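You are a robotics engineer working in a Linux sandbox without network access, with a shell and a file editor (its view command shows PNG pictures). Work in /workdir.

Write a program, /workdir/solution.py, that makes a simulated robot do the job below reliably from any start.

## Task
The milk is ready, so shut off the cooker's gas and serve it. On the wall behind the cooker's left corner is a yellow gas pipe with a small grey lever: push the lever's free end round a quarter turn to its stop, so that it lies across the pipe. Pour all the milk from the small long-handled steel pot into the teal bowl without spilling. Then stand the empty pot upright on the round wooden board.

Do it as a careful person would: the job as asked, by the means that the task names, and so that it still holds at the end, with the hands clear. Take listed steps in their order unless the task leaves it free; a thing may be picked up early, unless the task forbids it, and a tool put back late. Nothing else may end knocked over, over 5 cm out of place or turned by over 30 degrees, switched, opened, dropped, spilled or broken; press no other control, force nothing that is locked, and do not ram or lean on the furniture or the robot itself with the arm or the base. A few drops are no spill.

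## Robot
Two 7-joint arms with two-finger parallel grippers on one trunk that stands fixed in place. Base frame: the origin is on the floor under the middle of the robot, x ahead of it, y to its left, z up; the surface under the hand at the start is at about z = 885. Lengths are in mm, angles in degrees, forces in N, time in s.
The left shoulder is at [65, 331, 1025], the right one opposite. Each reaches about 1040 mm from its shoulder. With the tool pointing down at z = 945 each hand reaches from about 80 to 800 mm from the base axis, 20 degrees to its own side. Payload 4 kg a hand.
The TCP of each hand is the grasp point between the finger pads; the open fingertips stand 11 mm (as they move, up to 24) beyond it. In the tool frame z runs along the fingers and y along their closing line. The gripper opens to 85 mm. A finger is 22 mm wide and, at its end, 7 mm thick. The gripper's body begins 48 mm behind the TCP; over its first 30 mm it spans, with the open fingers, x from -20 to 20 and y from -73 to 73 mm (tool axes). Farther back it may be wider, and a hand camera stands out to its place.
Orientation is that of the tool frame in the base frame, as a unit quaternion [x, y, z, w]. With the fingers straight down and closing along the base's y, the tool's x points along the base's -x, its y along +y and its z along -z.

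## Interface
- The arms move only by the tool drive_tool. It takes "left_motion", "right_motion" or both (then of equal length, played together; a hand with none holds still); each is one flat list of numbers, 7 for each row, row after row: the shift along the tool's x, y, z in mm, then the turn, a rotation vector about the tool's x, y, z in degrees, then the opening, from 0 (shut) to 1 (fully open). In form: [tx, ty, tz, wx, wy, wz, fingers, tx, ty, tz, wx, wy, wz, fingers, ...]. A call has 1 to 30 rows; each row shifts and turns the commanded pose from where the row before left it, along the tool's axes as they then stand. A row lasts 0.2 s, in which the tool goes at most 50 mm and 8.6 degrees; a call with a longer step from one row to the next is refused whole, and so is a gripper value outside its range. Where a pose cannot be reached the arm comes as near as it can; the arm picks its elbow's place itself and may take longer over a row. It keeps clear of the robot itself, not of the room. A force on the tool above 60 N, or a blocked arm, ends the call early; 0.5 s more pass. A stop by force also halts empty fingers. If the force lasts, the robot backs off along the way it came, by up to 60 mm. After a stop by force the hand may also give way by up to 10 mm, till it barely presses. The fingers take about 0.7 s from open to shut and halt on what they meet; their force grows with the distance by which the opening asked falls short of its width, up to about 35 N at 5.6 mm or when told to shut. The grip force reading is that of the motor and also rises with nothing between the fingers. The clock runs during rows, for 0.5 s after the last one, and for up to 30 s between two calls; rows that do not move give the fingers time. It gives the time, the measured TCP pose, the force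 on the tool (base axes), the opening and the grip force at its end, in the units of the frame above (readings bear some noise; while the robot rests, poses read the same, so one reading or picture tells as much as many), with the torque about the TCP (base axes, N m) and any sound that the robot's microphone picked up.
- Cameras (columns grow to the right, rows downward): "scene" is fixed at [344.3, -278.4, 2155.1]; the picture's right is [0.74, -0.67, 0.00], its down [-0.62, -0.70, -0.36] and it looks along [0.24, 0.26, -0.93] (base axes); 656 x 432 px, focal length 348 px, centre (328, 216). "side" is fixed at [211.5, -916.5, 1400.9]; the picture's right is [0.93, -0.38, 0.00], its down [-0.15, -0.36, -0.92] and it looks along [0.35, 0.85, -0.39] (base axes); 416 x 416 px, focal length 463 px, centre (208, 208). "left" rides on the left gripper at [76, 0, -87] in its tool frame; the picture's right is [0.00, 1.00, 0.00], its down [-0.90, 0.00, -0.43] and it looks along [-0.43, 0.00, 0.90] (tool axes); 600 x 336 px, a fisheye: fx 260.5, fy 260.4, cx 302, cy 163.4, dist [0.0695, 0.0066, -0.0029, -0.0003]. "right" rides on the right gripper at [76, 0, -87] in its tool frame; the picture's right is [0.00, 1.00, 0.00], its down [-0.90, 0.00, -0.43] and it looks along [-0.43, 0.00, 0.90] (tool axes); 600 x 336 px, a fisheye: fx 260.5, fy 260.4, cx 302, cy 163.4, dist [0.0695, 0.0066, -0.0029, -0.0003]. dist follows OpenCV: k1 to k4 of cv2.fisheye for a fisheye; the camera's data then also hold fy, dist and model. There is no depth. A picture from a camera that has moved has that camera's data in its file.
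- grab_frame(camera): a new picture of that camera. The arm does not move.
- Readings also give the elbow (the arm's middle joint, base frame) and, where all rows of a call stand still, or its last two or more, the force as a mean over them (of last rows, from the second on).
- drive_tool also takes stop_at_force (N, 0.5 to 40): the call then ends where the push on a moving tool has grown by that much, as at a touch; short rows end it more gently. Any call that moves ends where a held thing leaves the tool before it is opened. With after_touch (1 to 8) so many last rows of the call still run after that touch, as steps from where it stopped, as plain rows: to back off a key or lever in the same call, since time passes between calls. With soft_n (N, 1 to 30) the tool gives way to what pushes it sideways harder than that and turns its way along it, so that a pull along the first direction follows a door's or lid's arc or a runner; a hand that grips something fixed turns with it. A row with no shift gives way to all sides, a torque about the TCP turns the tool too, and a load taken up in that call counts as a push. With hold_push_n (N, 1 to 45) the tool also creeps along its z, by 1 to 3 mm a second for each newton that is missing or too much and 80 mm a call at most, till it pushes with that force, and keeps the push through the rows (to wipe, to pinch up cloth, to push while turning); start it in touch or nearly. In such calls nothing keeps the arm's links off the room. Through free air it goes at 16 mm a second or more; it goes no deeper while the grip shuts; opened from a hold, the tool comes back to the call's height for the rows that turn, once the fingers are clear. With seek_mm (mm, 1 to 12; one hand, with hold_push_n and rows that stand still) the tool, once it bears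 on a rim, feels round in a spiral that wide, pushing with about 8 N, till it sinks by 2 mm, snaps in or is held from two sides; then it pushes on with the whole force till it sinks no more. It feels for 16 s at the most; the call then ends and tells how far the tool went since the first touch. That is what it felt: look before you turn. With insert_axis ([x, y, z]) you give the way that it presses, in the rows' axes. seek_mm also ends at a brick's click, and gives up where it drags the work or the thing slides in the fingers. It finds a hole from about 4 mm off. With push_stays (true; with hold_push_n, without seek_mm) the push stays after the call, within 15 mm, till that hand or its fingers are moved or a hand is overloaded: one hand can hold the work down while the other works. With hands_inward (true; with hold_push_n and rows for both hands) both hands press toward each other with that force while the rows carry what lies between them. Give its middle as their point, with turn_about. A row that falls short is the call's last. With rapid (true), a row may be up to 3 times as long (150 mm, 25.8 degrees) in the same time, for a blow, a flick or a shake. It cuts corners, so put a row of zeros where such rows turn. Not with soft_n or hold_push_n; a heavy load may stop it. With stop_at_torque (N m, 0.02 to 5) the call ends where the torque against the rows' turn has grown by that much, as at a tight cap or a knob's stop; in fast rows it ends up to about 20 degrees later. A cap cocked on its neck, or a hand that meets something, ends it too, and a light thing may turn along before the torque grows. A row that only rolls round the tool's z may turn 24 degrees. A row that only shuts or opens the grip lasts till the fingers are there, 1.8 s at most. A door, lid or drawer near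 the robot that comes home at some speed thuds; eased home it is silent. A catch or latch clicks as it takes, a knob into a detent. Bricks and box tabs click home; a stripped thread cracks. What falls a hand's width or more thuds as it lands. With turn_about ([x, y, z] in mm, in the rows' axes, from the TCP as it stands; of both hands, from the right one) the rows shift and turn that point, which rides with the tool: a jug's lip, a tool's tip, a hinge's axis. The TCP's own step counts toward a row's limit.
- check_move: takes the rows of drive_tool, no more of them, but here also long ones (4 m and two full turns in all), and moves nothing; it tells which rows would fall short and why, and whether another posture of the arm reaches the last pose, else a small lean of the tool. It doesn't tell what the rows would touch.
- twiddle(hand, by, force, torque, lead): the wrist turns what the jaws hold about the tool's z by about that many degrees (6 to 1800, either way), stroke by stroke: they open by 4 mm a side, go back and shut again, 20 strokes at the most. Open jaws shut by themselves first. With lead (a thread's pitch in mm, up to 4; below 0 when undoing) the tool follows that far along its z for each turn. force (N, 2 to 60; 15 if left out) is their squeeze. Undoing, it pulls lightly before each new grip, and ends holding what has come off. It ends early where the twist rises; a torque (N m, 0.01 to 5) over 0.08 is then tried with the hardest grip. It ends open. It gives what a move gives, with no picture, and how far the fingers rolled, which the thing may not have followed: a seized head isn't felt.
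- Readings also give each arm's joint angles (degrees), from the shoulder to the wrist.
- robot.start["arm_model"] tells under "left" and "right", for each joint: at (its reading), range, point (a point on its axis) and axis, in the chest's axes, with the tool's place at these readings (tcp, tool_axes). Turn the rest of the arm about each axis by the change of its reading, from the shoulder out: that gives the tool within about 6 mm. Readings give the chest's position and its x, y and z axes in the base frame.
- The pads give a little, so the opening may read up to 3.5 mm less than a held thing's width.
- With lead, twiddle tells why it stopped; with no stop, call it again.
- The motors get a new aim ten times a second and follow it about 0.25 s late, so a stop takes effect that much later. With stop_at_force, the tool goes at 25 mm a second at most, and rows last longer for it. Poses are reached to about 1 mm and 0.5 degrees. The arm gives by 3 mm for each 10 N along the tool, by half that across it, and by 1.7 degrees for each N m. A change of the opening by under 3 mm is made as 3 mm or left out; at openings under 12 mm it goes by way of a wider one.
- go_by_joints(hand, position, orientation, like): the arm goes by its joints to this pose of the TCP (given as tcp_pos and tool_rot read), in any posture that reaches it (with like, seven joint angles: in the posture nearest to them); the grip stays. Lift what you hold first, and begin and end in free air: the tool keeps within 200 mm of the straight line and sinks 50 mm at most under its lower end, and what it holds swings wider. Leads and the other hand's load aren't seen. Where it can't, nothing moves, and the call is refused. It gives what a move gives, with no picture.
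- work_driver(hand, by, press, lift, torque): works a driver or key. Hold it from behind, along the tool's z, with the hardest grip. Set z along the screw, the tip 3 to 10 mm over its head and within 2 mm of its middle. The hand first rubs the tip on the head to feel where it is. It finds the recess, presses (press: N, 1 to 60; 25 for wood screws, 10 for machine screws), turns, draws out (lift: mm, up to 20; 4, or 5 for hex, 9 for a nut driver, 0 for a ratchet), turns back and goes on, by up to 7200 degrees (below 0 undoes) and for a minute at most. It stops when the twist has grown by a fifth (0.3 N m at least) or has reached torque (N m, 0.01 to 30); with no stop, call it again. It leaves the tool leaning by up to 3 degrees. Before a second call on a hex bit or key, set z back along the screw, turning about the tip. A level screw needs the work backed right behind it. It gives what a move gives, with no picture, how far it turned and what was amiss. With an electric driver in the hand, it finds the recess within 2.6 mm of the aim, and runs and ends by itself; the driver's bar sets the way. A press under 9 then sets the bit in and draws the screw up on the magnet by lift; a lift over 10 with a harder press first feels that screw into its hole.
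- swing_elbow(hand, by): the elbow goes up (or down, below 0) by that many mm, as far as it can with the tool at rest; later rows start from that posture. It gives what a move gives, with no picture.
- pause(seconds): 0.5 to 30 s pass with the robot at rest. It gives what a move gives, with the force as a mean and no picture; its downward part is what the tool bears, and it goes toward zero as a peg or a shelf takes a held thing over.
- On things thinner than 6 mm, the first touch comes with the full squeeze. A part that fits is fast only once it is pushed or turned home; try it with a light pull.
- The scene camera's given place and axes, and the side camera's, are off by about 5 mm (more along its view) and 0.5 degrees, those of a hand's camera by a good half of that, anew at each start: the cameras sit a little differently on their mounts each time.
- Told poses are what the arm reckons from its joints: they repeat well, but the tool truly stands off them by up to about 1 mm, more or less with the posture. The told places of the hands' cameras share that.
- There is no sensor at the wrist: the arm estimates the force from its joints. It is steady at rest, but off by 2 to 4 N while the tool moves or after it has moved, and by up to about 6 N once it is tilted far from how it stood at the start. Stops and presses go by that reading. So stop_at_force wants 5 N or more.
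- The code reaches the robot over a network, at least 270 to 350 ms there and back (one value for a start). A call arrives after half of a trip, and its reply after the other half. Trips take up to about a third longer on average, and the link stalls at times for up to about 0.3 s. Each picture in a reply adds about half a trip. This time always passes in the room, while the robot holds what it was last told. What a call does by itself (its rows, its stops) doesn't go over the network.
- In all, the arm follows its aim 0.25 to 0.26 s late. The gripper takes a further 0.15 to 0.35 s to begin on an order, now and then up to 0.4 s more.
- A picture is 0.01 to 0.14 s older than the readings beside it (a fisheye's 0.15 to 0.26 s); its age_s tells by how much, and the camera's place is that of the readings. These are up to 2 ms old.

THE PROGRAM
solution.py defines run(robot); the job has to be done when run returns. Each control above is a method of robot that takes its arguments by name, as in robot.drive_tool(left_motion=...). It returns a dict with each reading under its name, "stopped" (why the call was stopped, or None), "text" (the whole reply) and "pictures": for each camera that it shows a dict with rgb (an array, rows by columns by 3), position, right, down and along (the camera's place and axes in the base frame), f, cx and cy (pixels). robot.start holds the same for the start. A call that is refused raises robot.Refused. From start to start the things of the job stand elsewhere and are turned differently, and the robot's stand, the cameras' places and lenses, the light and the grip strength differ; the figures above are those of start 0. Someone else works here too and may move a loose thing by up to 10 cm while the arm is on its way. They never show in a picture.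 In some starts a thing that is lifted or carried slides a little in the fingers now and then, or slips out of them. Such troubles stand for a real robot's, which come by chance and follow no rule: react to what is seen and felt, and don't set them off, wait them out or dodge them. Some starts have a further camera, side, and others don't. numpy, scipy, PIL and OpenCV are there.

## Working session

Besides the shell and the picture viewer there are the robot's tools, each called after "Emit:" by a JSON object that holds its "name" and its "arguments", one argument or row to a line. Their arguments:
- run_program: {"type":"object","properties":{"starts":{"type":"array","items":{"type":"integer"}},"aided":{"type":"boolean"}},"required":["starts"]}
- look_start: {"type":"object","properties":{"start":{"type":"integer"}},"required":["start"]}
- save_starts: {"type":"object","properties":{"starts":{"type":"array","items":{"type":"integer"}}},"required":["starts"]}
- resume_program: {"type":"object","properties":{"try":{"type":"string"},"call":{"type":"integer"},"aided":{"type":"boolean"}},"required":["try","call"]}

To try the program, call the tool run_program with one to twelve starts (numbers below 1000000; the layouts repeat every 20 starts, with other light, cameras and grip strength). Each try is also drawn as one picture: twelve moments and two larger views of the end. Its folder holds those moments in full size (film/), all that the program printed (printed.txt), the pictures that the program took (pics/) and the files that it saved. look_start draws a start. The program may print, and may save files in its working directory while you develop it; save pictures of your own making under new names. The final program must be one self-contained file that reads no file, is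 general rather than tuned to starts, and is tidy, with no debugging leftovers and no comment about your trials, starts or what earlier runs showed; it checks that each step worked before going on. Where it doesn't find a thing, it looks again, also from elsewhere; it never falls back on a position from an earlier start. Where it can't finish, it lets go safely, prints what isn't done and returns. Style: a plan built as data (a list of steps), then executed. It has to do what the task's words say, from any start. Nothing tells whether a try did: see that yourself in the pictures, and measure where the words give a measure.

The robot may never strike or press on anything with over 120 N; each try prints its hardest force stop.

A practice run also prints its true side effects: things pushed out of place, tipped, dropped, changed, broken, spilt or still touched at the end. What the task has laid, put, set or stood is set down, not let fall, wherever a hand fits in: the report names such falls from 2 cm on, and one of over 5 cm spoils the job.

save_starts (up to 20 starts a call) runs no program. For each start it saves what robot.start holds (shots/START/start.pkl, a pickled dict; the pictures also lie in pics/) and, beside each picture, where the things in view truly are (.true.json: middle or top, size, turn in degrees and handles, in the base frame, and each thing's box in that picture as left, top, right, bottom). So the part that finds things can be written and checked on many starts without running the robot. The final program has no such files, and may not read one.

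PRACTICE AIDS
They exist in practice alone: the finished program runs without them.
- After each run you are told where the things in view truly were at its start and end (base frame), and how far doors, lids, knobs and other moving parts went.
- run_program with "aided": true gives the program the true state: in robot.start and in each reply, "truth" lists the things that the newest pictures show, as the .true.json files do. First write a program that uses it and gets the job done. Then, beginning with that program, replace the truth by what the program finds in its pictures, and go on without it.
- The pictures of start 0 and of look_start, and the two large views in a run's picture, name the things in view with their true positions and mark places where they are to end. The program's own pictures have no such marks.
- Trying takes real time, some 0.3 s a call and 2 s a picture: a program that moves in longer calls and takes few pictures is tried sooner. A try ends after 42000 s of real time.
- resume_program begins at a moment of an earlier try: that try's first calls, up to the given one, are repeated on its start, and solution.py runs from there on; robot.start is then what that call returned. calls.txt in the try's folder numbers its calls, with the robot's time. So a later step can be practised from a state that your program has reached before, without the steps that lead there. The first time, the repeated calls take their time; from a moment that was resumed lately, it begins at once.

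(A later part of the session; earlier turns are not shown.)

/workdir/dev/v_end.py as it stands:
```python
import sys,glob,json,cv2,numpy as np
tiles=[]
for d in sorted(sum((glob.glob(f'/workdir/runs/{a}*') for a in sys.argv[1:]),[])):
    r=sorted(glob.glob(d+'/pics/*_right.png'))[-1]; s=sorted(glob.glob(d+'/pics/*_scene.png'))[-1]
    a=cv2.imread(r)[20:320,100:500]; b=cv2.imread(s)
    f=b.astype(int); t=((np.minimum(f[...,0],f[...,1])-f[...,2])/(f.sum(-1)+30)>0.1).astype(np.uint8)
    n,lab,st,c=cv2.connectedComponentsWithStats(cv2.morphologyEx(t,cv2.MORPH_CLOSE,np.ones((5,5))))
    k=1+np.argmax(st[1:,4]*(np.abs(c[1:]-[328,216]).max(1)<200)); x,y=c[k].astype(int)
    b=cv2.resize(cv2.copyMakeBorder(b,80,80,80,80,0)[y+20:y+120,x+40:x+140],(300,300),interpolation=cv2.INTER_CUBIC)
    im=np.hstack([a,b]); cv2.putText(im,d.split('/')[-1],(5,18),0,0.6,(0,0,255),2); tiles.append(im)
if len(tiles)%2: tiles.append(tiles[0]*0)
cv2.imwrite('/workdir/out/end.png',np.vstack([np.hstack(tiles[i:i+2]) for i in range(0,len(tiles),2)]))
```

Emit:
{"name": "run_program", "arguments": {
  "starts": [120,121,122,123,125,126,127,132,133,134,136,137]
}}

```text
start 120: the program ran to its end; ended at 225 s after 110 calls; force stops 0; side effects: none; picture: runs/042_start120/film.png
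truly, at the start (base frame, mm): cooker gas valve middle [828.0, 510.0, 1035.0], turned to 90.0 degrees (shut 0.0, open 90.0); small pot middle [685.0, -40.0, 948.0], turned 0.0 degrees; bowl middle [398.0, -382.0, 922.0], turned 47.0 degrees; round serving board middle [621.0, -332.0, 898.0], turned -20.0 degrees; french door lever middle [220.0, 576.0, 930.0], turned to -0.0 degrees (shut 0.0, open 40.0); right french door middle [494.0, 605.0, 972.0], turned to 96.0 degrees (shut 0.0, open 100.0); kettle lid middle [457.0, 243.0, 1022.0], turned 80.0 degrees; stove kettle middle [455.0, 230.0, 1002.0], turned 80.0 degrees; front right burner knob middle [290.0, -100.0, 815.0], turned to 0.0 degrees (shut 0.0, open 160.0); ignition button middle [296.0, -30.0, 815.0], slid to -0.0 (shut 0.0, open 4.0); back right burner knob middle [290.0, 65.0, 815.0], turned to 0.0 degrees (shut 0.0, open 160.0)
truly, at the end (base frame, mm): cooker gas valve middle [828.0, 495.0, 1020.0], turned to -0.0 degrees (shut 0.0, open 90.0); small pot middle [625.0, -332.0, 939.0], turned -18.0 degrees; bowl middle [398.0, -382.0, 922.0], turned 47.0 degrees; round serving board middle [621.0, -332.0, 898.0], turned -20.0 degrees; right french door middle [494.0, 605.0, 972.0], turned to 96.0 degrees (shut 0.0, open 100.0); kettle lid middle [457.0, 243.0, 1022.0], turned 80.0 degrees; stove kettle middle [455.0, 230.0, 1002.0], turned 80.0 degrees; oil bottle middle [776.0, -390.0, 1005.0], turned -90.0 degrees; front right burner knob middle [290.0, -100.0, 815.0], turned to 0.0 degrees (shut 0.0, open 160.0); ignition button middle [296.0, -30.0, 815.0], slid to -0.0 (shut 0.0, open 4.0); vinegar bottle middle [776.0, -460.0, 1000.0], turned -80.0 degrees; detergent pump middle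 [444.0, -672.0, 1220.0], slid to -0.0 (shut 0.0, open 12.0)
truly, parts that move: cooker gas valve turns from 0 (shut) to 90 (open) degrees: 90 at the start, -0 to 90 on the way, -0 at the end; french door lever turns from 0 (shut) to 40 (open) degrees: -0 at the start, -0 to -0 on the way, -0 at the end; right french door turns from 0 (shut) to 100 (open) degrees: 96 at the start, 96 to 96 on the way, 96 at the end; front right burner knob turns from 0 (shut) to 160 (open) degrees: 0 at the start, 0 to 0 on the way, 0 at the end; ignition button slides from 0 (shut) to 4 (open) mm: -0 at the start, -0 to -0 on the way, -0 at the end; back right burner knob turns from 0 (shut) to 160 (open) degrees: 0 at the start, 0 to 0 on the way, 0 at the end; back left burner knob turns from 0 (shut) to 160 (open) degrees: 0 at the start, 0 to 0 on the way, 0 at the end; detergent pump slides from 0 (shut) to 12 (open) mm: -0 at the start, -0 to -0 on the way, -0 at the end
done: find the cooker
done: shut the gas valve
done: pour the milk into the bowl
done: stand the pot on the board
  trouble: the milk is not to be seen in the bowl
  trouble: the milk is not to be seen in the bowl
  trouble: the milk is not to be seen in the bowl
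  trouble: the milk is not to be seen in the bowl
  trouble: the milk is not to be seen in the bowl
not done: see the milk in the bowl

start 121: the program ran to its end; ended at 195 s after 94 calls; force stops 0; side effects: none; picture: runs/042_start121/film.png
truly, at the start (base frame, mm): cooker gas valve middle [828.0, 460.0, 1035.0], turned to 90.0 degrees (shut 0.0, open 90.0); small pot middle [685.0, -90.0, 948.0], turned 0.0 degrees; bowl middle [369.0, -368.0, 922.0], turned 180.0 degrees; round serving board middle [560.0, -360.0, 898.0], turned -90.0 degrees; kettle lid middle [457.0, 193.0, 1022.0], turned 80.0 degrees; stove kettle middle [455.0, 180.0, 1002.0], turned 80.0 degrees; front left burner knob middle [290.0, 180.0, 815.0], turned to 0.0 degrees (shut 0.0, open 160.0); oven knob middle [290.0, 265.0, 815.0], turned to 0.0 degrees (shut 0.0, open 210.0); front right burner knob middle [290.0, -150.0, 815.0], turned to 0.0 degrees (shut 0.0, open 160.0); ignition button middle [296.0, -80.0, 815.0], slid to -0.0 (shut 0.0, open 4.0); back left burner knob middle [290.0, 110.0, 815.0], turned to 0.0 degrees (shut 0.0, open 160.0); back right burner knob middle [290.0, 15.0, 815.0], turned to 0.0 degrees (shut 0.0, open 160.0); french door lever middle [220.0, 526.0, 930.0], turned to -0.0 degrees (shut 0.0, open 40.0)
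truly, at the end (base frame, mm): cooker gas valve middle [828.0, 445.0, 1020.0], turned to -0.0 degrees (shut 0.0, open 90.0); small pot middle [563.0, -363.0, 939.0], turned -15.0 degrees; bowl middle [369.0, -368.0, 922.0], turned 180.0 degrees; round serving board middle [560.0, -360.0, 898.0], turned -90.0 degrees; right french door middle [494.0, 555.0, 972.0], turned to 96.0 degrees (shut 0.0, open 100.0); kettle lid middle [457.0, 193.0, 1022.0], turned 80.0 degrees; oil bottle middle [700.0, -440.0, 1005.0], turned -90.0 degrees; front right burner knob middle [290.0, -150.0, 815.0], turned to 0.0 degrees (shut 0.0, open 160.0); stove kettle middle [455.0, 180.0, 1002.0], turned 80.0 degrees; ignition button middle [296.0, -80.0, 815.0], slid to -0.0 (shut 0.0, open 4.0); vinegar bottle middle [700.0, -510.0, 1000.0], turned -80.0 degrees; back right burner knob middle [290.0, 15.0, 815.0], turned to 0.0 degrees (shut 0.0, open 160.0)
truly, parts that move: cooker gas valve turns from 0 (shut) to 90 (open) degrees: 90 at the start, -0 to 90 on the way, -0 at the end; front left burner knob turns from 0 (shut) to 160 (open) degrees: 0 at the start, 0 to 0 on the way, 0 at the end; oven knob turns from 0 (shut) to 210 (open) degrees: 0 at the start, 0 to 0 on the way, 0 at the end; front right burner knob turns from 0 (shut) to 160 (open) degrees: 0 at the start, 0 to 0 on the way, 0 at the end; ignition button slides from 0 (shut) to 4 (open) mm: -0 at the start, -0 to -0 on the way, -0 at the end; back left burner knob turns from 0 (shut) to 160 (open) degrees: 0 at the start, 0 to 0 on the way, 0 at the end; back right burner knob turns from 0 (shut) to 160 (open) degrees: 0 at the start, 0 to 0 on the way, 0 at the end; french door lever turns from 0 (shut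) to 40 (open) degrees: -0 at the start, -0 to -0 on the way, -0 at the end
done: find the cooker
done: shut the gas valve
done: pour the milk into the bowl
done: stand the pot on the board
  trouble: the milk is not to be seen in the bowl
done: see the milk in the bowl

start 122: the program ran to its end; ended at 230 s after 115 calls; force stops 0; side effects: none; picture: runs/042_start122/film.png
truly, at the start (base frame, mm): cooker gas valve middle [878.0, 460.0, 1035.0], turned to 90.0 degrees (shut 0.0, open 90.0); small pot middle [735.0, -90.0, 948.0], turned 0.0 degrees; bowl middle [476.0, -501.0, 922.0], turned 35.0 degrees; round serving board middle [701.0, -376.0, 898.0], turned -90.0 degrees; french door lever middle [270.0, 526.0, 930.0], turned to -0.0 degrees (shut 0.0, open 40.0); front right burner knob middle [340.0, -150.0, 815.0], turned to 0.0 degrees (shut 0.0, open 160.0); ignition button middle [346.0, -80.0, 815.0], slid to -0.0 (shut 0.0, open 4.0); right french door middle [544.0, 555.0, 972.0], turned to 96.0 degrees (shut 0.0, open 100.0); back right burner knob middle [340.0, 15.0, 815.0], turned to 0.0 degrees (shut 0.0, open 160.0); kettle lid middle [507.0, 193.0, 1022.0], turned 80.0 degrees; stove kettle middle [505.0, 180.0, 1002.0], turned 80.0 degrees
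truly, at the end (base frame, mm): cooker gas valve middle [878.0, 445.0, 1020.0], turned to -0.0 degrees (shut 0.0, open 90.0); small pot middle [704.0, -374.0, 939.0], turned -1.0 degrees; bowl middle [476.0, -501.0, 922.0], turned 35.0 degrees; round serving board middle [701.0, -376.0, 898.0], turned -90.0 degrees; right french door middle [544.0, 555.0, 972.0], turned to 96.0 degrees (shut 0.0, open 100.0); kettle lid middle [507.0, 193.0, 1022.0], turned 80.0 degrees; front right burner knob middle [340.0, -150.0, 815.0], turned to 0.0 degrees (shut 0.0, open 160.0); stove kettle middle [505.0, 180.0, 1002.0], turned 80.0 degrees; ignition button middle [346.0, -80.0, 815.0], slid to -0.0 (shut 0.0, open 4.0); oil bottle middle [828.0, -440.0, 1005.0], turned -90.0 degrees; back right burner knob middle [340.0, 15.0, 815.0], turned to 0.0 degrees (shut 0.0, open 160.0)
truly, parts that move: cooker gas valve turns from 0 (shut) to 90 (open) degrees: 90 at the start, -0 to 90 on the way, -0 at the end; french door lever turns from 0 (shut) to 40 (open) degrees: -0 at the start, -0 to -0 on the way, -0 at the end; front right burner knob turns from 0 (shut) to 160 (open) degrees: 0 at the start, 0 to 0 on the way, 0 at the end; ignition button slides from 0 (shut) to 4 (open) mm: -0 at the start, -0 to -0 on the way, -0 at the end; right french door turns from 0 (shut) to 100 (open) degrees: 96 at the start, 96 to 96 on the way, 96 at the end; back right burner knob turns from 0 (shut) to 160 (open) degrees: 0 at the start, 0 to 0 on the way, 0 at the end; back left burner knob turns from 0 (shut) to 160 (open) degrees: 0 at the start, 0 to 0 on the way, 0 at the end; front left burner knob turns from 0 (shut) to 160 (open) degrees: 0 at the start, 0 to 0 on the way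, 0 at the end
done: find the cooker
done: shut the gas valve
done: pour the milk into the bowl
done: stand the pot on the board
  trouble: the milk is not to be seen in the bowl
  trouble: the milk is not to be seen in the bowl
  trouble: the milk is not to be seen in the bowl
  trouble: the milk is not to be seen in the bowl
  trouble: the milk is not to be seen in the bowl
not done: see the milk in the bowl

start 123: the program ran to its end; ended at 211 s after 98 calls; force stops 0; side effects: none; picture: runs/042_start123/film.png
truly, at the start (base frame, mm): cooker gas valve middle [878.0, 460.0, 1035.0], turned to 90.0 degrees (shut 0.0, open 90.0); small pot middle [735.0, -90.0, 948.0], turned 0.0 degrees; bowl middle [377.0, -330.0, 922.0], turned -90.0 degrees; round serving board middle [558.0, -427.0, 898.0], turned 88.0 degrees; french door lever middle [270.0, 526.0, 930.0], turned to -0.0 degrees (shut 0.0, open 40.0); kettle lid middle [507.0, 193.0, 1022.0], turned 80.0 degrees; stove kettle middle [505.0, 180.0, 1002.0], turned 80.0 degrees; ignition button middle [346.0, -80.0, 815.0], slid to -0.0 (shut 0.0, open 4.0); right french door middle [544.0, 555.0, 972.0], turned to 96.0 degrees (shut 0.0, open 100.0); front right burner knob middle [340.0, -150.0, 815.0], turned to 0.0 degrees (shut 0.0, open 160.0); back right burner knob middle [340.0, 15.0, 815.0], turned to 0.0 degrees (shut 0.0, open 160.0)
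truly, at the end (base frame, mm): cooker gas valve middle [878.0, 445.0, 1020.0], turned to -0.0 degrees (shut 0.0, open 90.0); small pot middle [565.0, -431.0, 939.0], turned -32.0 degrees; bowl middle [377.0, -330.0, 922.0], turned -90.0 degrees; round serving board middle [558.0, -427.0, 898.0], turned 88.0 degrees; oil bottle middle [707.0, -440.0, 1005.0], turned -90.0 degrees; vinegar bottle middle [707.0, -510.0, 1000.0], turned -80.0 degrees; right french door middle [544.0, 555.0, 972.0], turned to 96.0 degrees (shut 0.0, open 100.0); fig jam jar middle [727.0, -595.0, 947.0], turned -90.0 degrees; pot curtain middle [365.0, -478.0, 802.0], slid to 0.0 (shut 0.0, open 43.0); pudding box middle [602.0, -675.0, 945.0], turned -80.0 degrees; front right burner knob middle [340.0, -150.0, 815.0], turned to 0.0 degrees (shut 0.0, open 160.0); small basket middle [577.0, -685.0, 933.0], turned -90.0 degrees; kettle lid middle [507.0, 193.0, 1022.0], turned 80.0 degrees; hand cream tube middle [552.0, -695.0, 965.0], turned -90.0 degrees; stove kettle middle [505.0, 180.0, 1002.0], turned 80.0 degrees; ignition button middle [346.0, -80.0, 815.0], slid to -0.0 (shut 0.0, open 4.0)
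truly, parts that move: cooker gas valve turns from 0 (shut) to 90 (open) degrees: 90 at the start, -0 to 90 on the way, -0 at the end; french door lever turns from 0 (shut) to 40 (open) degrees: -0 at the start, -0 to -0 on the way, -0 at the end; ignition button slides from 0 (shut) to 4 (open) mm: -0 at the start, -0 to -0 on the way, -0 at the end; right french door turns from 0 (shut) to 100 (open) degrees: 96 at the start, 96 to 96 on the way, 96 at the end; front right burner knob turns from 0 (shut) to 160 (open) degrees: 0 at the start, 0 to 0 on the way, 0 at the end; back right burner knob turns from 0 (shut) to 160 (open) degrees: 0 at the start, 0 to 0 on the way, 0 at the end; back left burner knob turns from 0 (shut) to 160 (open) degrees: 0 at the start, 0 to 0 on the way, 0 at the end; front left burner knob turns from 0 (shut) to 160 (open) degrees: 0 at the start, 0 to 0 on the way, 0 at the end
done: find the cooker
done: shut the gas valve
done: pour the milk into the bowl
done: stand the pot on the board
done: see the milk in the bowl

start 125: the program ran to its end; ended at 272 s after 134 calls; force stops 0; side effects: none; picture: runs/042_start125/film.png
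truly, at the start (base frame, mm): cooker gas valve middle [878.0, 460.0, 1035.0], turned to 90.0 degrees (shut 0.0, open 90.0); small pot middle [735.0, -90.0, 948.0], turned 0.0 degrees; bowl middle [378.0, -330.0, 922.0], turned -90.0 degrees; round serving board middle [565.0, -415.0, 898.0], turned 7.0 degrees; french door lever middle [270.0, 526.0, 930.0], turned to -0.0 degrees (shut 0.0, open 40.0); front right burner knob middle [340.0, -150.0, 815.0], turned to 0.0 degrees (shut 0.0, open 160.0); ignition button middle [346.0, -80.0, 815.0], slid to -0.0 (shut 0.0, open 4.0); kettle lid middle [507.0, 193.0, 1022.0], turned 80.0 degrees; right french door middle [544.0, 555.0, 972.0], turned to 96.0 degrees (shut 0.0, open 100.0); back right burner knob middle [340.0, 15.0, 815.0], turned to 0.0 degrees (shut 0.0, open 160.0); stove kettle middle [505.0, 180.0, 1002.0], turned 80.0 degrees
truly, at the end (base frame, mm): cooker gas valve middle [878.0, 445.0, 1020.0], turned to -0.0 degrees (shut 0.0, open 90.0); small pot middle [568.0, -418.0, 939.0], turned -16.0 degrees; bowl middle [378.0, -330.0, 922.0], turned -90.0 degrees; round serving board middle [565.0, -415.0, 898.0], turned 7.0 degrees; right french door middle [544.0, 555.0, 972.0], turned to 96.0 degrees (shut 0.0, open 100.0); oil bottle middle [708.0, -440.0, 1005.0], turned -90.0 degrees; vinegar bottle middle [708.0, -510.0, 1000.0], turned -80.0 degrees; kettle lid middle [507.0, 193.0, 1022.0], turned 80.0 degrees; stove kettle middle [505.0, 180.0, 1002.0], turned 80.0 degrees; front right burner knob middle [340.0, -150.0, 815.0], turned to 0.0 degrees (shut 0.0, open 160.0); pot curtain middle [365.0, -478.0, 802.0], slid to 0.0 (shut 0.0, open 43.0); detergent pump middle [494.0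, -722.0, 1220.0], slid to -0.0 (shut 0.0, open 12.0); ignition button middle [346.0, -80.0, 815.0], slid to -0.0 (shut 0.0, open 4.0); fig jam jar middle [728.0, -595.0, 947.0], turned -90.0 degrees; pudding box middle [603.0, -675.0, 945.0], turned -80.0 degrees; hand cream tube middle [553.0, -695.0, 965.0], turned -90.0 degrees
truly, parts that move: cooker gas valve turns from 0 (shut) to 90 (open) degrees: 90 at the start, -0 to 90 on the way, -0 at the end; french door lever turns from 0 (shut) to 40 (open) degrees: -0 at the start, -0 to -0 on the way, -0 at the end; front right burner knob turns from 0 (shut) to 160 (open) degrees: 0 at the start, 0 to 0 on the way, 0 at the end; ignition button slides from 0 (shut) to 4 (open) mm: -0 at the start, -0 to -0 on the way, -0 at the end; right french door turns from 0 (shut) to 100 (open) degrees: 96 at the start, 96 to 96 on the way, 96 at the end; back right burner knob turns from 0 (shut) to 160 (open) degrees: 0 at the start, 0 to 0 on the way, 0 at the end; back left burner knob turns from 0 (shut) to 160 (open) degrees: 0 at the start, 0 to 0 on the way, 0 at the end; front left burner knob turns from 0 (shut) to 160 (open) degrees: 0 at the start, 0 to 0 on the way, 0 at the end
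done: find the cooker
done: shut the gas valve
done: pour the milk into the bowl
  trouble: the board has not been seen from close by
done: stand the pot on the board
  trouble: the milk is not to be seen in the bowl
  trouble: the milk is not to be seen in the bowl
  trouble: the milk is not to be seen in the bowl
  trouble: the milk is not to be seen in the bowl
  trouble: the milk is not to be seen in the bowl
not done: see the milk in the bowl

start 126: the program ran to its end; ended at 198 s after 97 calls; force stops 0; side effects: none; picture: runs/042_start126/film.png
truly, at the start (base frame, mm): cooker gas valve middle [878.0, 460.0, 1035.0], turned to 90.0 degrees (shut 0.0, open 90.0); small pot middle [735.0, -90.0, 948.0], turned 0.0 degrees; bowl middle [421.0, -433.0, 922.0], turned -20.0 degrees; round serving board middle [616.0, -492.0, 898.0], turned 179.0 degrees; french door lever middle [270.0, 526.0, 930.0], turned to -0.0 degrees (shut 0.0, open 40.0); front right burner knob middle [340.0, -150.0, 815.0], turned to 0.0 degrees (shut 0.0, open 160.0); ignition button middle [346.0, -80.0, 815.0], slid to -0.0 (shut 0.0, open 4.0); right french door middle [544.0, 555.0, 972.0], turned to 96.0 degrees (shut 0.0, open 100.0); back right burner knob middle [340.0, 15.0, 815.0], turned to 0.0 degrees (shut 0.0, open 160.0); kettle lid middle [507.0, 193.0, 1022.0], turned 80.0 degrees; stove kettle middle [505.0, 180.0, 1002.0], turned 80.0 degrees
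truly, at the end (base frame, mm): cooker gas valve middle [878.0, 445.0, 1020.0], turned to -0.0 degrees (shut 0.0, open 90.0); small pot middle [620.0, -496.0, 939.0], turned -4.0 degrees; bowl middle [421.0, -433.0, 922.0], turned -20.0 degrees; round serving board middle [616.0, -492.0, 898.0], turned 179.0 degrees; right french door middle [544.0, 555.0, 972.0], turned to 96.0 degrees (shut 0.0, open 100.0); kettle lid middle [507.0, 193.0, 1022.0], turned 80.0 degrees; stove kettle middle [505.0, 180.0, 1002.0], turned 80.0 degrees; oil bottle middle [812.0, -440.0, 1005.0], turned -90.0 degrees; front right burner knob middle [340.0, -150.0, 815.0], turned to 0.0 degrees (shut 0.0, open 160.0); ignition button middle [346.0, -80.0, 815.0], slid to -0.0 (shut 0.0, open 4.0); vinegar bottle middle [812.0, -510.0, 1000.0], turned -80.0 degrees; pot curtain middle [365.0, -478.0, 802.0], slid to 0.0 (shut 0.0, open 43.0)
truly, parts that move: cooker gas valve turns from 0 (shut) to 90 (open) degrees: 90 at the start, -0 to 90 on the way, -0 at the end; french door lever turns from 0 (shut) to 40 (open) degrees: -0 at the start, -0 to -0 on the way, -0 at the end; front right burner knob turns from 0 (shut) to 160 (open) degrees: 0 at the start, 0 to 0 on the way, 0 at the end; ignition button slides from 0 (shut) to 4 (open) mm: -0 at the start, -0 to -0 on the way, -0 at the end; right french door turns from 0 (shut) to 100 (open) degrees: 96 at the start, 96 to 96 on the way, 96 at the end; back right burner knob turns from 0 (shut) to 160 (open) degrees: 0 at the start, 0 to 0 on the way, 0 at the end; back left burner knob turns from 0 (shut) to 160 (open) degrees: 0 at the start, 0 to 0 on the way, 0 at the end; pot curtain slides from 0 (shut) to 43 (open) mm: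 0 at the start, 0 to 0 on the way, 0 at the end
done: find the cooker
done: shut the gas valve
done: pour the milk into the bowl
done: stand the pot on the board
  trouble: the bowl is not to be seen
done: see the milk in the bowl

start 127: the program ran to its end; ended at 228 s after 114 calls; force stops 0; side effects: none; picture: runs/042_start127/film.png
truly, at the start (base frame, mm): cooker gas valve middle [778.0, 510.0, 1035.0], turned to 90.0 degrees (shut 0.0, open 90.0); small pot middle [635.0, -40.0, 948.0], turned 0.0 degrees; bowl middle [341.0, -376.0, 922.0], turned 81.0 degrees; round serving board middle [608.0, -387.0, 898.0], turned 89.0 degrees; kettle lid middle [407.0, 243.0, 1022.0], turned 80.0 degrees; stove kettle middle [405.0, 230.0, 1002.0], turned 80.0 degrees; ignition button middle [246.0, -30.0, 815.0], slid to -0.0 (shut 0.0, open 4.0); front right burner knob middle [240.0, -100.0, 815.0], turned to 0.0 degrees (shut 0.0, open 160.0); back right burner knob middle [240.0, 65.0, 815.0], turned to 0.0 degrees (shut 0.0, open 160.0)
truly, at the end (base frame, mm): cooker gas valve middle [778.0, 495.0, 1020.0], turned to -0.0 degrees (shut 0.0, open 90.0); small pot middle [614.0, -388.0, 939.0], turned -16.0 degrees; bowl middle [341.0, -376.0, 922.0], turned 81.0 degrees; round serving board middle [608.0, -387.0, 898.0], turned 89.0 degrees; right french door middle [444.0, 605.0, 972.0], turned to 96.0 degrees (shut 0.0, open 100.0); kettle lid middle [407.0, 243.0, 1022.0], turned 80.0 degrees; front right burner knob middle [240.0, -100.0, 815.0], turned to 0.0 degrees (shut 0.0, open 160.0); stove kettle middle [405.0, 230.0, 1002.0], turned 80.0 degrees; ignition button middle [246.0, -30.0, 815.0], slid to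 -0.0 (shut 0.0, open 4.0); detergent pump middle [394.0, -672.0, 1220.0], slid to -0.0 (shut 0.0, open 12.0)
truly, parts that move: cooker gas valve turns from 0 (shut) to 90 (open) degrees: 90 at the start, -0 to 90 on the way, -0 at the end; ignition button slides from 0 (shut) to 4 (open) mm: -0 at the start, -0 to -0 on the way, -0 at the end; front right burner knob turns from 0 (shut) to 160 (open) degrees: 0 at the start, 0 to 0 on the way, 0 at the end; back right burner knob turns from 0 (shut) to 160 (open) degrees: 0 at the start, 0 to 0 on the way, 0 at the end; front left burner knob turns from 0 (shut) to 160 (open) degrees: 0 at the start, 0 to 0 on the way, 0 at the end; back left burner knob turns from 0 (shut) to 160 (open) degrees: 0 at the start, 0 to 0 on the way, 0 at the end; right french door turns from 0 (shut) to 100 (open) degrees: 96 at the start, 96 to 96 on the way, 96 at the end; detergent pump slides from 0 (shut) to 12 (open) mm: -0 at the start, -0 to -0 on the way, -0 at the end
done: find the cooker
done: shut the gas valve
done: pour the milk into the bowl
done: stand the pot on the board
  trouble: the milk is not to be seen in the bowl
  trouble: the milk is not to be seen in the bowl
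  trouble: the milk is not to be seen in the bowl
  trouble: the milk is not to be seen in the bowl
done: see the milk in the bowl

start 132: the program ran to its end; ended at 198 s after 96 calls; force stops 0; side effects: none; picture: runs/042_start132/film.png
truly, at the start (base frame, mm): cooker gas valve middle [828.0, 460.0, 1035.0], turned to 90.0 degrees (shut 0.0, open 90.0); small pot middle [685.0, -90.0, 948.0], turned 0.0 degrees; bowl middle [336.0, -338.0, 922.0], turned -92.0 degrees; round serving board middle [529.0, -371.0, 898.0], turned -16.0 degrees; french door lever middle [220.0, 526.0, 930.0], turned to -0.0 degrees (shut 0.0, open 40.0); kettle lid middle [457.0, 193.0, 1022.0], turned 80.0 degrees; right french door middle [494.0, 555.0, 972.0], turned to 96.0 degrees (shut 0.0, open 100.0); stove kettle middle [455.0, 180.0, 1002.0], turned 80.0 degrees; ignition button middle [296.0, -80.0, 815.0], slid to -0.0 (shut 0.0, open 4.0); front right burner knob middle [290.0, -150.0, 815.0], turned to 0.0 degrees (shut 0.0, open 160.0); back right burner knob middle [290.0, 15.0, 815.0], turned to 0.0 degrees (shut 0.0, open 160.0)
truly, at the end (base frame, mm): cooker gas valve middle [828.0, 445.0, 1020.0], turned to -0.0 degrees (shut 0.0, open 90.0); small pot middle [530.0, -370.0, 939.0], turned -15.0 degrees; bowl middle [336.0, -338.0, 922.0], turned -92.0 degrees; round serving board middle [529.0, -371.0, 898.0], turned -16.0 degrees; right french door middle [494.0, 555.0, 972.0], turned to 96.0 degrees (shut 0.0, open 100.0); oil bottle middle [685.0, -440.0, 1005.0], turned -90.0 degrees; kettle lid middle [457.0, 193.0, 1022.0], turned 80.0 degrees; vinegar bottle middle [685.0, -510.0, 1000.0], turned -80.0 degrees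; stove kettle middle [455.0, 180.0, 1002.0], turned 80.0 degrees; front right burner knob middle [290.0, -150.0, 815.0], turned to 0.0 degrees (shut 0.0, open 160.0); ignition button middle [296.0, -80.0, 815.0], slid to -0.0 (shut 0.0, open 4.0); pot curtain middle [315.0, -478.0, 802.0], slid to 0.0 (shut 0.0, open 43.0)
truly, parts that move: cooker gas valve turns from 0 (shut) to 90 (open) degrees: 90 at the start, -0 to 90 on the way, -0 at the end; french door lever turns from 0 (shut) to 40 (open) degrees: -0 at the start, -0 to -0 on the way, -0 at the end; right french door turns from 0 (shut) to 100 (open) degrees: 96 at the start, 96 to 96 on the way, 96 at the end; ignition button slides from 0 (shut) to 4 (open) mm: -0 at the start, -0 to -0 on the way, -0 at the end; front right burner knob turns from 0 (shut) to 160 (open) degrees: 0 at the start, 0 to 0 on the way, 0 at the end; back right burner knob turns from 0 (shut) to 160 (open) degrees: 0 at the start, 0 to 0 on the way, 0 at the end; back left burner knob turns from 0 (shut) to 160 (open) degrees: 0 at the start, 0 to 0 on the way, 0 at the end; pot curtain slides from 0 (shut) to 43 (open) mm: 0 at the start, 0 to 0 on the way, 0 at the end
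done: find the cooker
done: shut the gas valve
done: pour the milk into the bowl
done: stand the pot on the board
  trouble: the milk is not to be seen in the bowl
done: see the milk in the bowl

start 133: the program ran to its end; ended at 187 s after 89 calls; force stops 0; side effects: none; picture: runs/042_start133/film.png
truly, at the start (base frame, mm): cooker gas valve middle [778.0, 460.0, 1035.0], turned to 90.0 degrees (shut 0.0, open 90.0); small pot middle [635.0, -90.0, 948.0], turned 0.0 degrees; bowl middle [274.0, -330.0, 922.0], turned -90.0 degrees; round serving board middle [462.0, -394.0, 898.0], turned 170.0 degrees; kettle lid middle [407.0, 193.0, 1022.0], turned 80.0 degrees; stove kettle middle [405.0, 180.0, 1002.0], turned 80.0 degrees; front left burner knob middle [240.0, 180.0, 815.0], turned to 0.0 degrees (shut 0.0, open 160.0); oven knob middle [240.0, 265.0, 815.0], turned to 0.0 degrees (shut 0.0, open 210.0); back left burner knob middle [240.0, 110.0, 815.0], turned to 0.0 degrees (shut 0.0, open 160.0); ignition button middle [246.0, -80.0, 815.0], slid to -0.0 (shut 0.0, open 4.0); right french door middle [444.0, 555.0, 972.0], turned to 96.0 degrees (shut 0.0, open 100.0); front right burner knob middle [240.0, -150.0, 815.0], turned to 0.0 degrees (shut 0.0, open 160.0); back right burner knob middle [240.0, 15.0, 815.0], turned to 0.0 degrees (shut 0.0, open 160.0); french door lever middle [170.0, 526.0, 930.0], turned to -0.0 degrees (shut 0.0, open 40.0)
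truly, at the end (base frame, mm): cooker gas valve middle [778.0, 445.0, 1020.0], turned to -0.0 degrees (shut 0.0, open 90.0); small pot middle [469.0, -395.0, 939.0], turned -19.0 degrees; bowl middle [274.0, -330.0, 922.0], turned -90.0 degrees; round serving board middle [462.0, -394.0, 898.0], turned 170.0 degrees; right french door middle [444.0, 555.0, 972.0], turned to 96.0 degrees (shut 0.0, open 100.0); oil bottle middle [604.0, -440.0, 1005.0], turned -90.0 degrees; kettle lid middle [407.0, 193.0, 1022.0], turned 80.0 degrees; front right burner knob middle [240.0, -150.0, 815.0], turned to 0.0 degrees (shut 0.0, open 160.0); stove kettle middle [405.0, 180.0, 1002.0], turned 80.0 degrees; vinegar bottle middle [604.0, -510.0, 1000.0], turned -80.0 degrees; back right burner knob middle [240.0, 15.0, 815.0], turned to 0.0 degrees (shut 0.0, open 160.0)
truly, parts that move: cooker gas valve turns from 0 (shut) to 90 (open) degrees: 90 at the start, -0 to 90 on the way, -0 at the end; front left burner knob turns from 0 (shut) to 160 (open) degrees: 0 at the start, 0 to 0 on the way, 0 at the end; oven knob turns from 0 (shut) to 210 (open) degrees: 0 at the start, 0 to 0 on the way, 0 at the end; back left burner knob turns from 0 (shut) to 160 (open) degrees: 0 at the start, 0 to 0 on the way, 0 at the end; ignition button slides from 0 (shut) to 4 (open) mm: -0 at the start, -0 to -0 on the way, -0 at the end; right french door turns from 0 (shut) to 100 (open) degrees: 96 at the start, 96 to 96 on the way, 96 at the end; front right burner knob turns from 0 (shut) to 160 (open) degrees: 0 at the start, 0 to 0 on the way, 0 at the end; back right burner knob turns from 0 (shut) to 160 (open) degrees: 0 at the start, 0 to 0 on the way, 0 at the end
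done: find the cooker
done: shut the gas valve
done: pour the milk into the bowl
done: stand the pot on the board
  trouble: the milk is not to be seen in the bowl
done: see the milk in the bowl

start 134: the program ran to its end; ended at 198 s after 93 calls; force stops 0; side effects: none; picture: runs/042_start134/film.png
truly, at the start (base frame, mm): cooker gas valve middle [828.0, 510.0, 1035.0], turned to 90.0 degrees (shut 0.0, open 90.0); small pot middle [685.0, -40.0, 948.0], turned 0.0 degrees; bowl middle [350.0, -300.0, 922.0], turned -79.0 degrees; round serving board middle [579.0, -385.0, 898.0], turned 131.0 degrees; kettle lid middle [457.0, 243.0, 1022.0], turned 80.0 degrees; stove kettle middle [455.0, 230.0, 1002.0], turned 80.0 degrees; back left burner knob middle [290.0, 160.0, 815.0], turned to 0.0 degrees (shut 0.0, open 160.0); front left burner knob middle [290.0, 230.0, 815.0], turned to 0.0 degrees (shut 0.0, open 160.0); back right burner knob middle [290.0, 65.0, 815.0], turned to 0.0 degrees (shut 0.0, open 160.0); oven knob middle [290.0, 315.0, 815.0], turned to 0.0 degrees (shut 0.0, open 210.0); front right burner knob middle [290.0, -100.0, 815.0], turned to 0.0 degrees (shut 0.0, open 160.0); ignition button middle [296.0, -30.0, 815.0], slid to -0.0 (shut 0.0, open 4.0)
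truly, at the end (base frame, mm): cooker gas valve middle [828.0, 495.0, 1020.0], turned to -0.0 degrees (shut 0.0, open 90.0); small pot middle [586.0, -388.0, 939.0], turned 0.0 degrees; bowl middle [350.0, -300.0, 922.0], turned -79.0 degrees; round serving board middle [579.0, -385.0, 898.0], turned 131.0 degrees; right french door middle [494.0, 605.0, 972.0], turned to 96.0 degrees (shut 0.0, open 100.0); kettle lid middle [457.0, 243.0, 1022.0], turned 80.0 degrees; front right burner knob middle [290.0, -100.0, 815.0], turned to 0.0 degrees (shut 0.0, open 160.0); stove kettle middle [455.0, 230.0, 1002.0], turned 80.0 degrees; ignition button middle [296.0, -30.0, 815.0], slid to -0.0 (shut 0.0, open 4.0); oil bottle middle [761.0, -390.0, 1005.0], turned -90.0 degrees; back right burner knob middle [290.0, 65.0, 815.0], turned to 0.0 degrees (shut 0.0, open 160.0)
truly, parts that move: cooker gas valve turns from 0 (shut) to 90 (open) degrees: 90 at the start, -0 to 90 on the way, -0 at the end; back left burner knob turns from 0 (shut) to 160 (open) degrees: 0 at the start, 0 to 0 on the way, 0 at the end; front left burner knob turns from 0 (shut) to 160 (open) degrees: 0 at the start, 0 to 0 on the way, 0 at the end; back right burner knob turns from 0 (shut) to 160 (open) degrees: 0 at the start, 0 to 0 on the way, 0 at the end; oven knob turns from 0 (shut) to 210 (open) degrees: 0 at the start, 0 to 0 on the way, 0 at the end; front right burner knob turns from 0 (shut) to 160 (open) degrees: 0 at the start, 0 to 0 on the way, 0 at the end; ignition button slides from 0 (shut) to 4 (open) mm: -0 at the start, -0 to -0 on the way, -0 at the end; right french door turns from 0 (shut) to 100 (open) degrees: 96 at the start, 96 to 96 on the way, 96 at the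 end
done: find the cooker
done: shut the gas valve
done: pour the milk into the bowl
done: stand the pot on the board
  trouble: the bowl is not to be seen
done: see the milk in the bowl

start 136: the program ran to its end; ended at 228 s after 101 calls; force stops 0; side effects: none; picture: runs/042_start136/film.png
truly, at the start (base frame, mm): cooker gas valve middle [978.0, 260.0, 1035.0], turned to 90.0 degrees (shut 0.0, open 90.0); small pot middle [835.0, -290.0, 948.0], turned 0.0 degrees; bowl middle [513.0, -583.0, 922.0], turned 113.0 degrees; round serving board middle [807.0, -560.0, 898.0], turned -90.0 degrees; french door lever middle [370.0, 327.0, 930.0], turned to -0.0 degrees (shut 0.0, open 40.0); kettle lid middle [607.0, -7.0, 1022.0], turned 80.0 degrees; right french door middle [644.0, 355.0, 972.0], turned to 95.9 degrees (shut 0.0, open 100.0); back right burner knob middle [440.0, -185.0, 815.0], turned to 0.0 degrees (shut 0.0, open 160.0); ignition button middle [446.0, -280.0, 815.0], slid to -0.0 (shut 0.0, open 4.0); stove kettle middle [605.0, -20.0, 1002.0], turned 80.0 degrees; back left burner knob middle [440.0, -90.0, 815.0], turned to 0.0 degrees (shut 0.0, open 160.0); front right burner knob middle [440.0, -350.0, 815.0], turned to 0.0 degrees (shut 0.0, open 160.0)
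truly, at the end (base frame, mm): cooker gas valve middle [978.0, 245.0, 1020.0], turned to -0.0 degrees (shut 0.0, open 90.0); small pot middle [803.0, -565.0, 939.0], turned -12.0 degrees; bowl middle [513.0, -583.0, 922.0], turned 113.0 degrees; round serving board middle [807.0, -560.0, 898.0], turned -90.0 degrees; right french door middle [644.0, 355.0, 972.0], turned to 95.9 degrees (shut 0.0, open 100.0); kettle lid middle [607.0, -7.0, 1022.0], turned 80.0 degrees; front right burner knob middle [440.0, -350.0, 815.0], turned to 0.0 degrees (shut 0.0, open 160.0); stove kettle middle [605.0, -20.0, 1002.0], turned 80.0 degrees; pot curtain middle [465.0, -678.0, 802.0], slid to 0.0 (shut 0.0, open 43.0); ignition button middle [446.0, -280.0, 815.0], slid to -0.0 (shut 0.0, open 4.0)
truly, parts that move: cooker gas valve turns from 0 (shut) to 90 (open) degrees: 90 at the start, -0 to 90 on the way, -0 at the end; french door lever turns from 0 (shut) to 40 (open) degrees: -0 at the start, -0 to -0 on the way, -0 at the end; right french door turns from 0 (shut) to 100 (open) degrees: 95.9 at the start, 95.9 to 95.9 on the way, 95.9 at the end; back right burner knob turns from 0 (shut) to 160 (open) degrees: 0 at the start, 0 to 0 on the way, 0 at the end; ignition button slides from 0 (shut) to 4 (open) mm: -0 at the start, -0 to -0 on the way, -0 at the end; back left burner knob turns from 0 (shut) to 160 (open) degrees: 0 at the start, 0 to 0 on the way, 0 at the end; front right burner knob turns from 0 (shut) to 160 (open) degrees: 0 at the start, 0 to 0 on the way, 0 at the end; front left burner knob turns from 0 (shut) to 160 (open) degrees: 0 at the start, 0 to 0 on the way, 0 at the end
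done: find the cooker
done: shut the gas valve
done: pour the milk into the bowl
done: stand the pot on the board
  trouble: the milk is not to be seen in the bowl
  trouble: the milk is not to be seen in the bowl
done: see the milk in the bowl

start 137: the program ran to its end; ended at 182 s after 84 calls; force stops 0; side effects: none; picture: runs/042_start137/film.png
truly, at the start (base frame, mm): cooker gas valve middle [878.0, 560.0, 1035.0], turned to 90.0 degrees (shut 0.0, open 90.0); small pot middle [735.0, 10.0, 948.0], turned 0.0 degrees; bowl middle [461.0, -414.0, 922.0], turned 100.0 degrees; round serving board middle [696.0, -214.0, 898.0], turned 106.0 degrees; kettle lid middle [507.0, 293.0, 1022.0], turned 80.0 degrees; stove kettle middle [505.0, 280.0, 1002.0], turned 80.0 degrees; front right burner knob middle [340.0, -50.0, 815.0], turned to 0.0 degrees (shut 0.0, open 160.0); back left burner knob middle [340.0, 210.0, 815.0], turned to 0.0 degrees (shut 0.0, open 160.0); front left burner knob middle [340.0, 280.0, 815.0], turned to 0.0 degrees (shut 0.0, open 160.0); ignition button middle [347.0, 20.0, 815.0], slid to -0.0 (shut 0.0, open 4.0); back right burner knob middle [340.0, 115.0, 815.0], turned to 0.0 degrees (shut 0.0, open 160.0); oven knob middle [340.0, 365.0, 815.0], turned to 0.0 degrees (shut 0.0, open 210.0)
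truly, at the end (base frame, mm): cooker gas valve middle [878.0, 545.0, 1020.0], turned to -0.0 degrees (shut 0.0, open 90.0); small pot middle [696.0, -215.0, 939.0], turned -30.0 degrees; bowl middle [461.0, -414.0, 922.0], turned 100.0 degrees; round serving board middle [696.0, -214.0, 898.0], turned 106.0 degrees; oil bottle middle [780.0, -371.0, 1005.0], turned -90.0 degrees; right french door middle [544.0, 655.0, 972.0], turned to 96.0 degrees (shut 0.0, open 100.0); vinegar bottle middle [780.0, -441.0, 1000.0], turned -80.0 degrees; kettle lid middle [507.0, 293.0, 1022.0], turned 80.0 degrees; stove kettle middle [505.0, 280.0, 1002.0], turned 80.0 degrees; fig jam jar middle [800.0, -526.0, 947.0], turned -90.0 degrees; front right burner knob middle [340.0, -50.0, 815.0], turned to 0.0 degrees (shut 0.0, open 160.0)
truly, parts that move: cooker gas valve turns from 0 (shut) to 90 (open) degrees: 90 at the start, -0 to 90 on the way, -0 at the end; front right burner knob turns from 0 (shut) to 160 (open) degrees: 0 at the start, 0 to 0 on the way, 0 at the end; back left burner knob turns from 0 (shut) to 160 (open) degrees: 0 at the start, 0 to 0 on the way, 0 at the end; front left burner knob turns from 0 (shut) to 160 (open) degrees: 0 at the start, 0 to 0 on the way, 0 at the end; ignition button slides from 0 (shut) to 4 (open) mm: -0 at the start, -0 to -0 on the way, -0 at the end; back right burner knob turns from 0 (shut) to 160 (open) degrees: 0 at the start, 0 to 0 on the way, 0 at the end; oven knob turns from 0 (shut) to 210 (open) degrees: 0 at the start, 0 to 0 on the way, 0 at the end; right french door turns from 0 (shut) to 100 (open) degrees: 96 at the start, 96 to 96 on the way, 96 at the end
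done: find the cooker
done: shut the gas valve
done: pour the milk into the bowl
done: stand the pot on the board
done: see the milk in the bowl
```

```bash
cd /workdir/dev; cmp ../solution.py final_042.py && echo same; grep -l leant ../runs/042_*/*.txt; python3 v_end.py 042; python3 - <<'E'
import glob,cv2,numpy as np
rows=[]
for n in (120,122,125):
    d=f'/workdir/runs/042_start{n}/pics/'
    r=sorted(glob.glob(d+'*_right.png'))[-4:]; s=sorted(glob.glob(d+'*_scene.png'))[-4:]
    rows.append(np.hstack([cv2.resize(cv2.imread(f),(400,224),interpolation=cv2.INTER_AREA) for f in r]))
    rows.append(np.hstack([cv2.imread(f)[232:432,220:620] for f in s]))
cv2.imwrite('/workdir/out/o.png',np.vstack(rows))
E
```

```text
same
```

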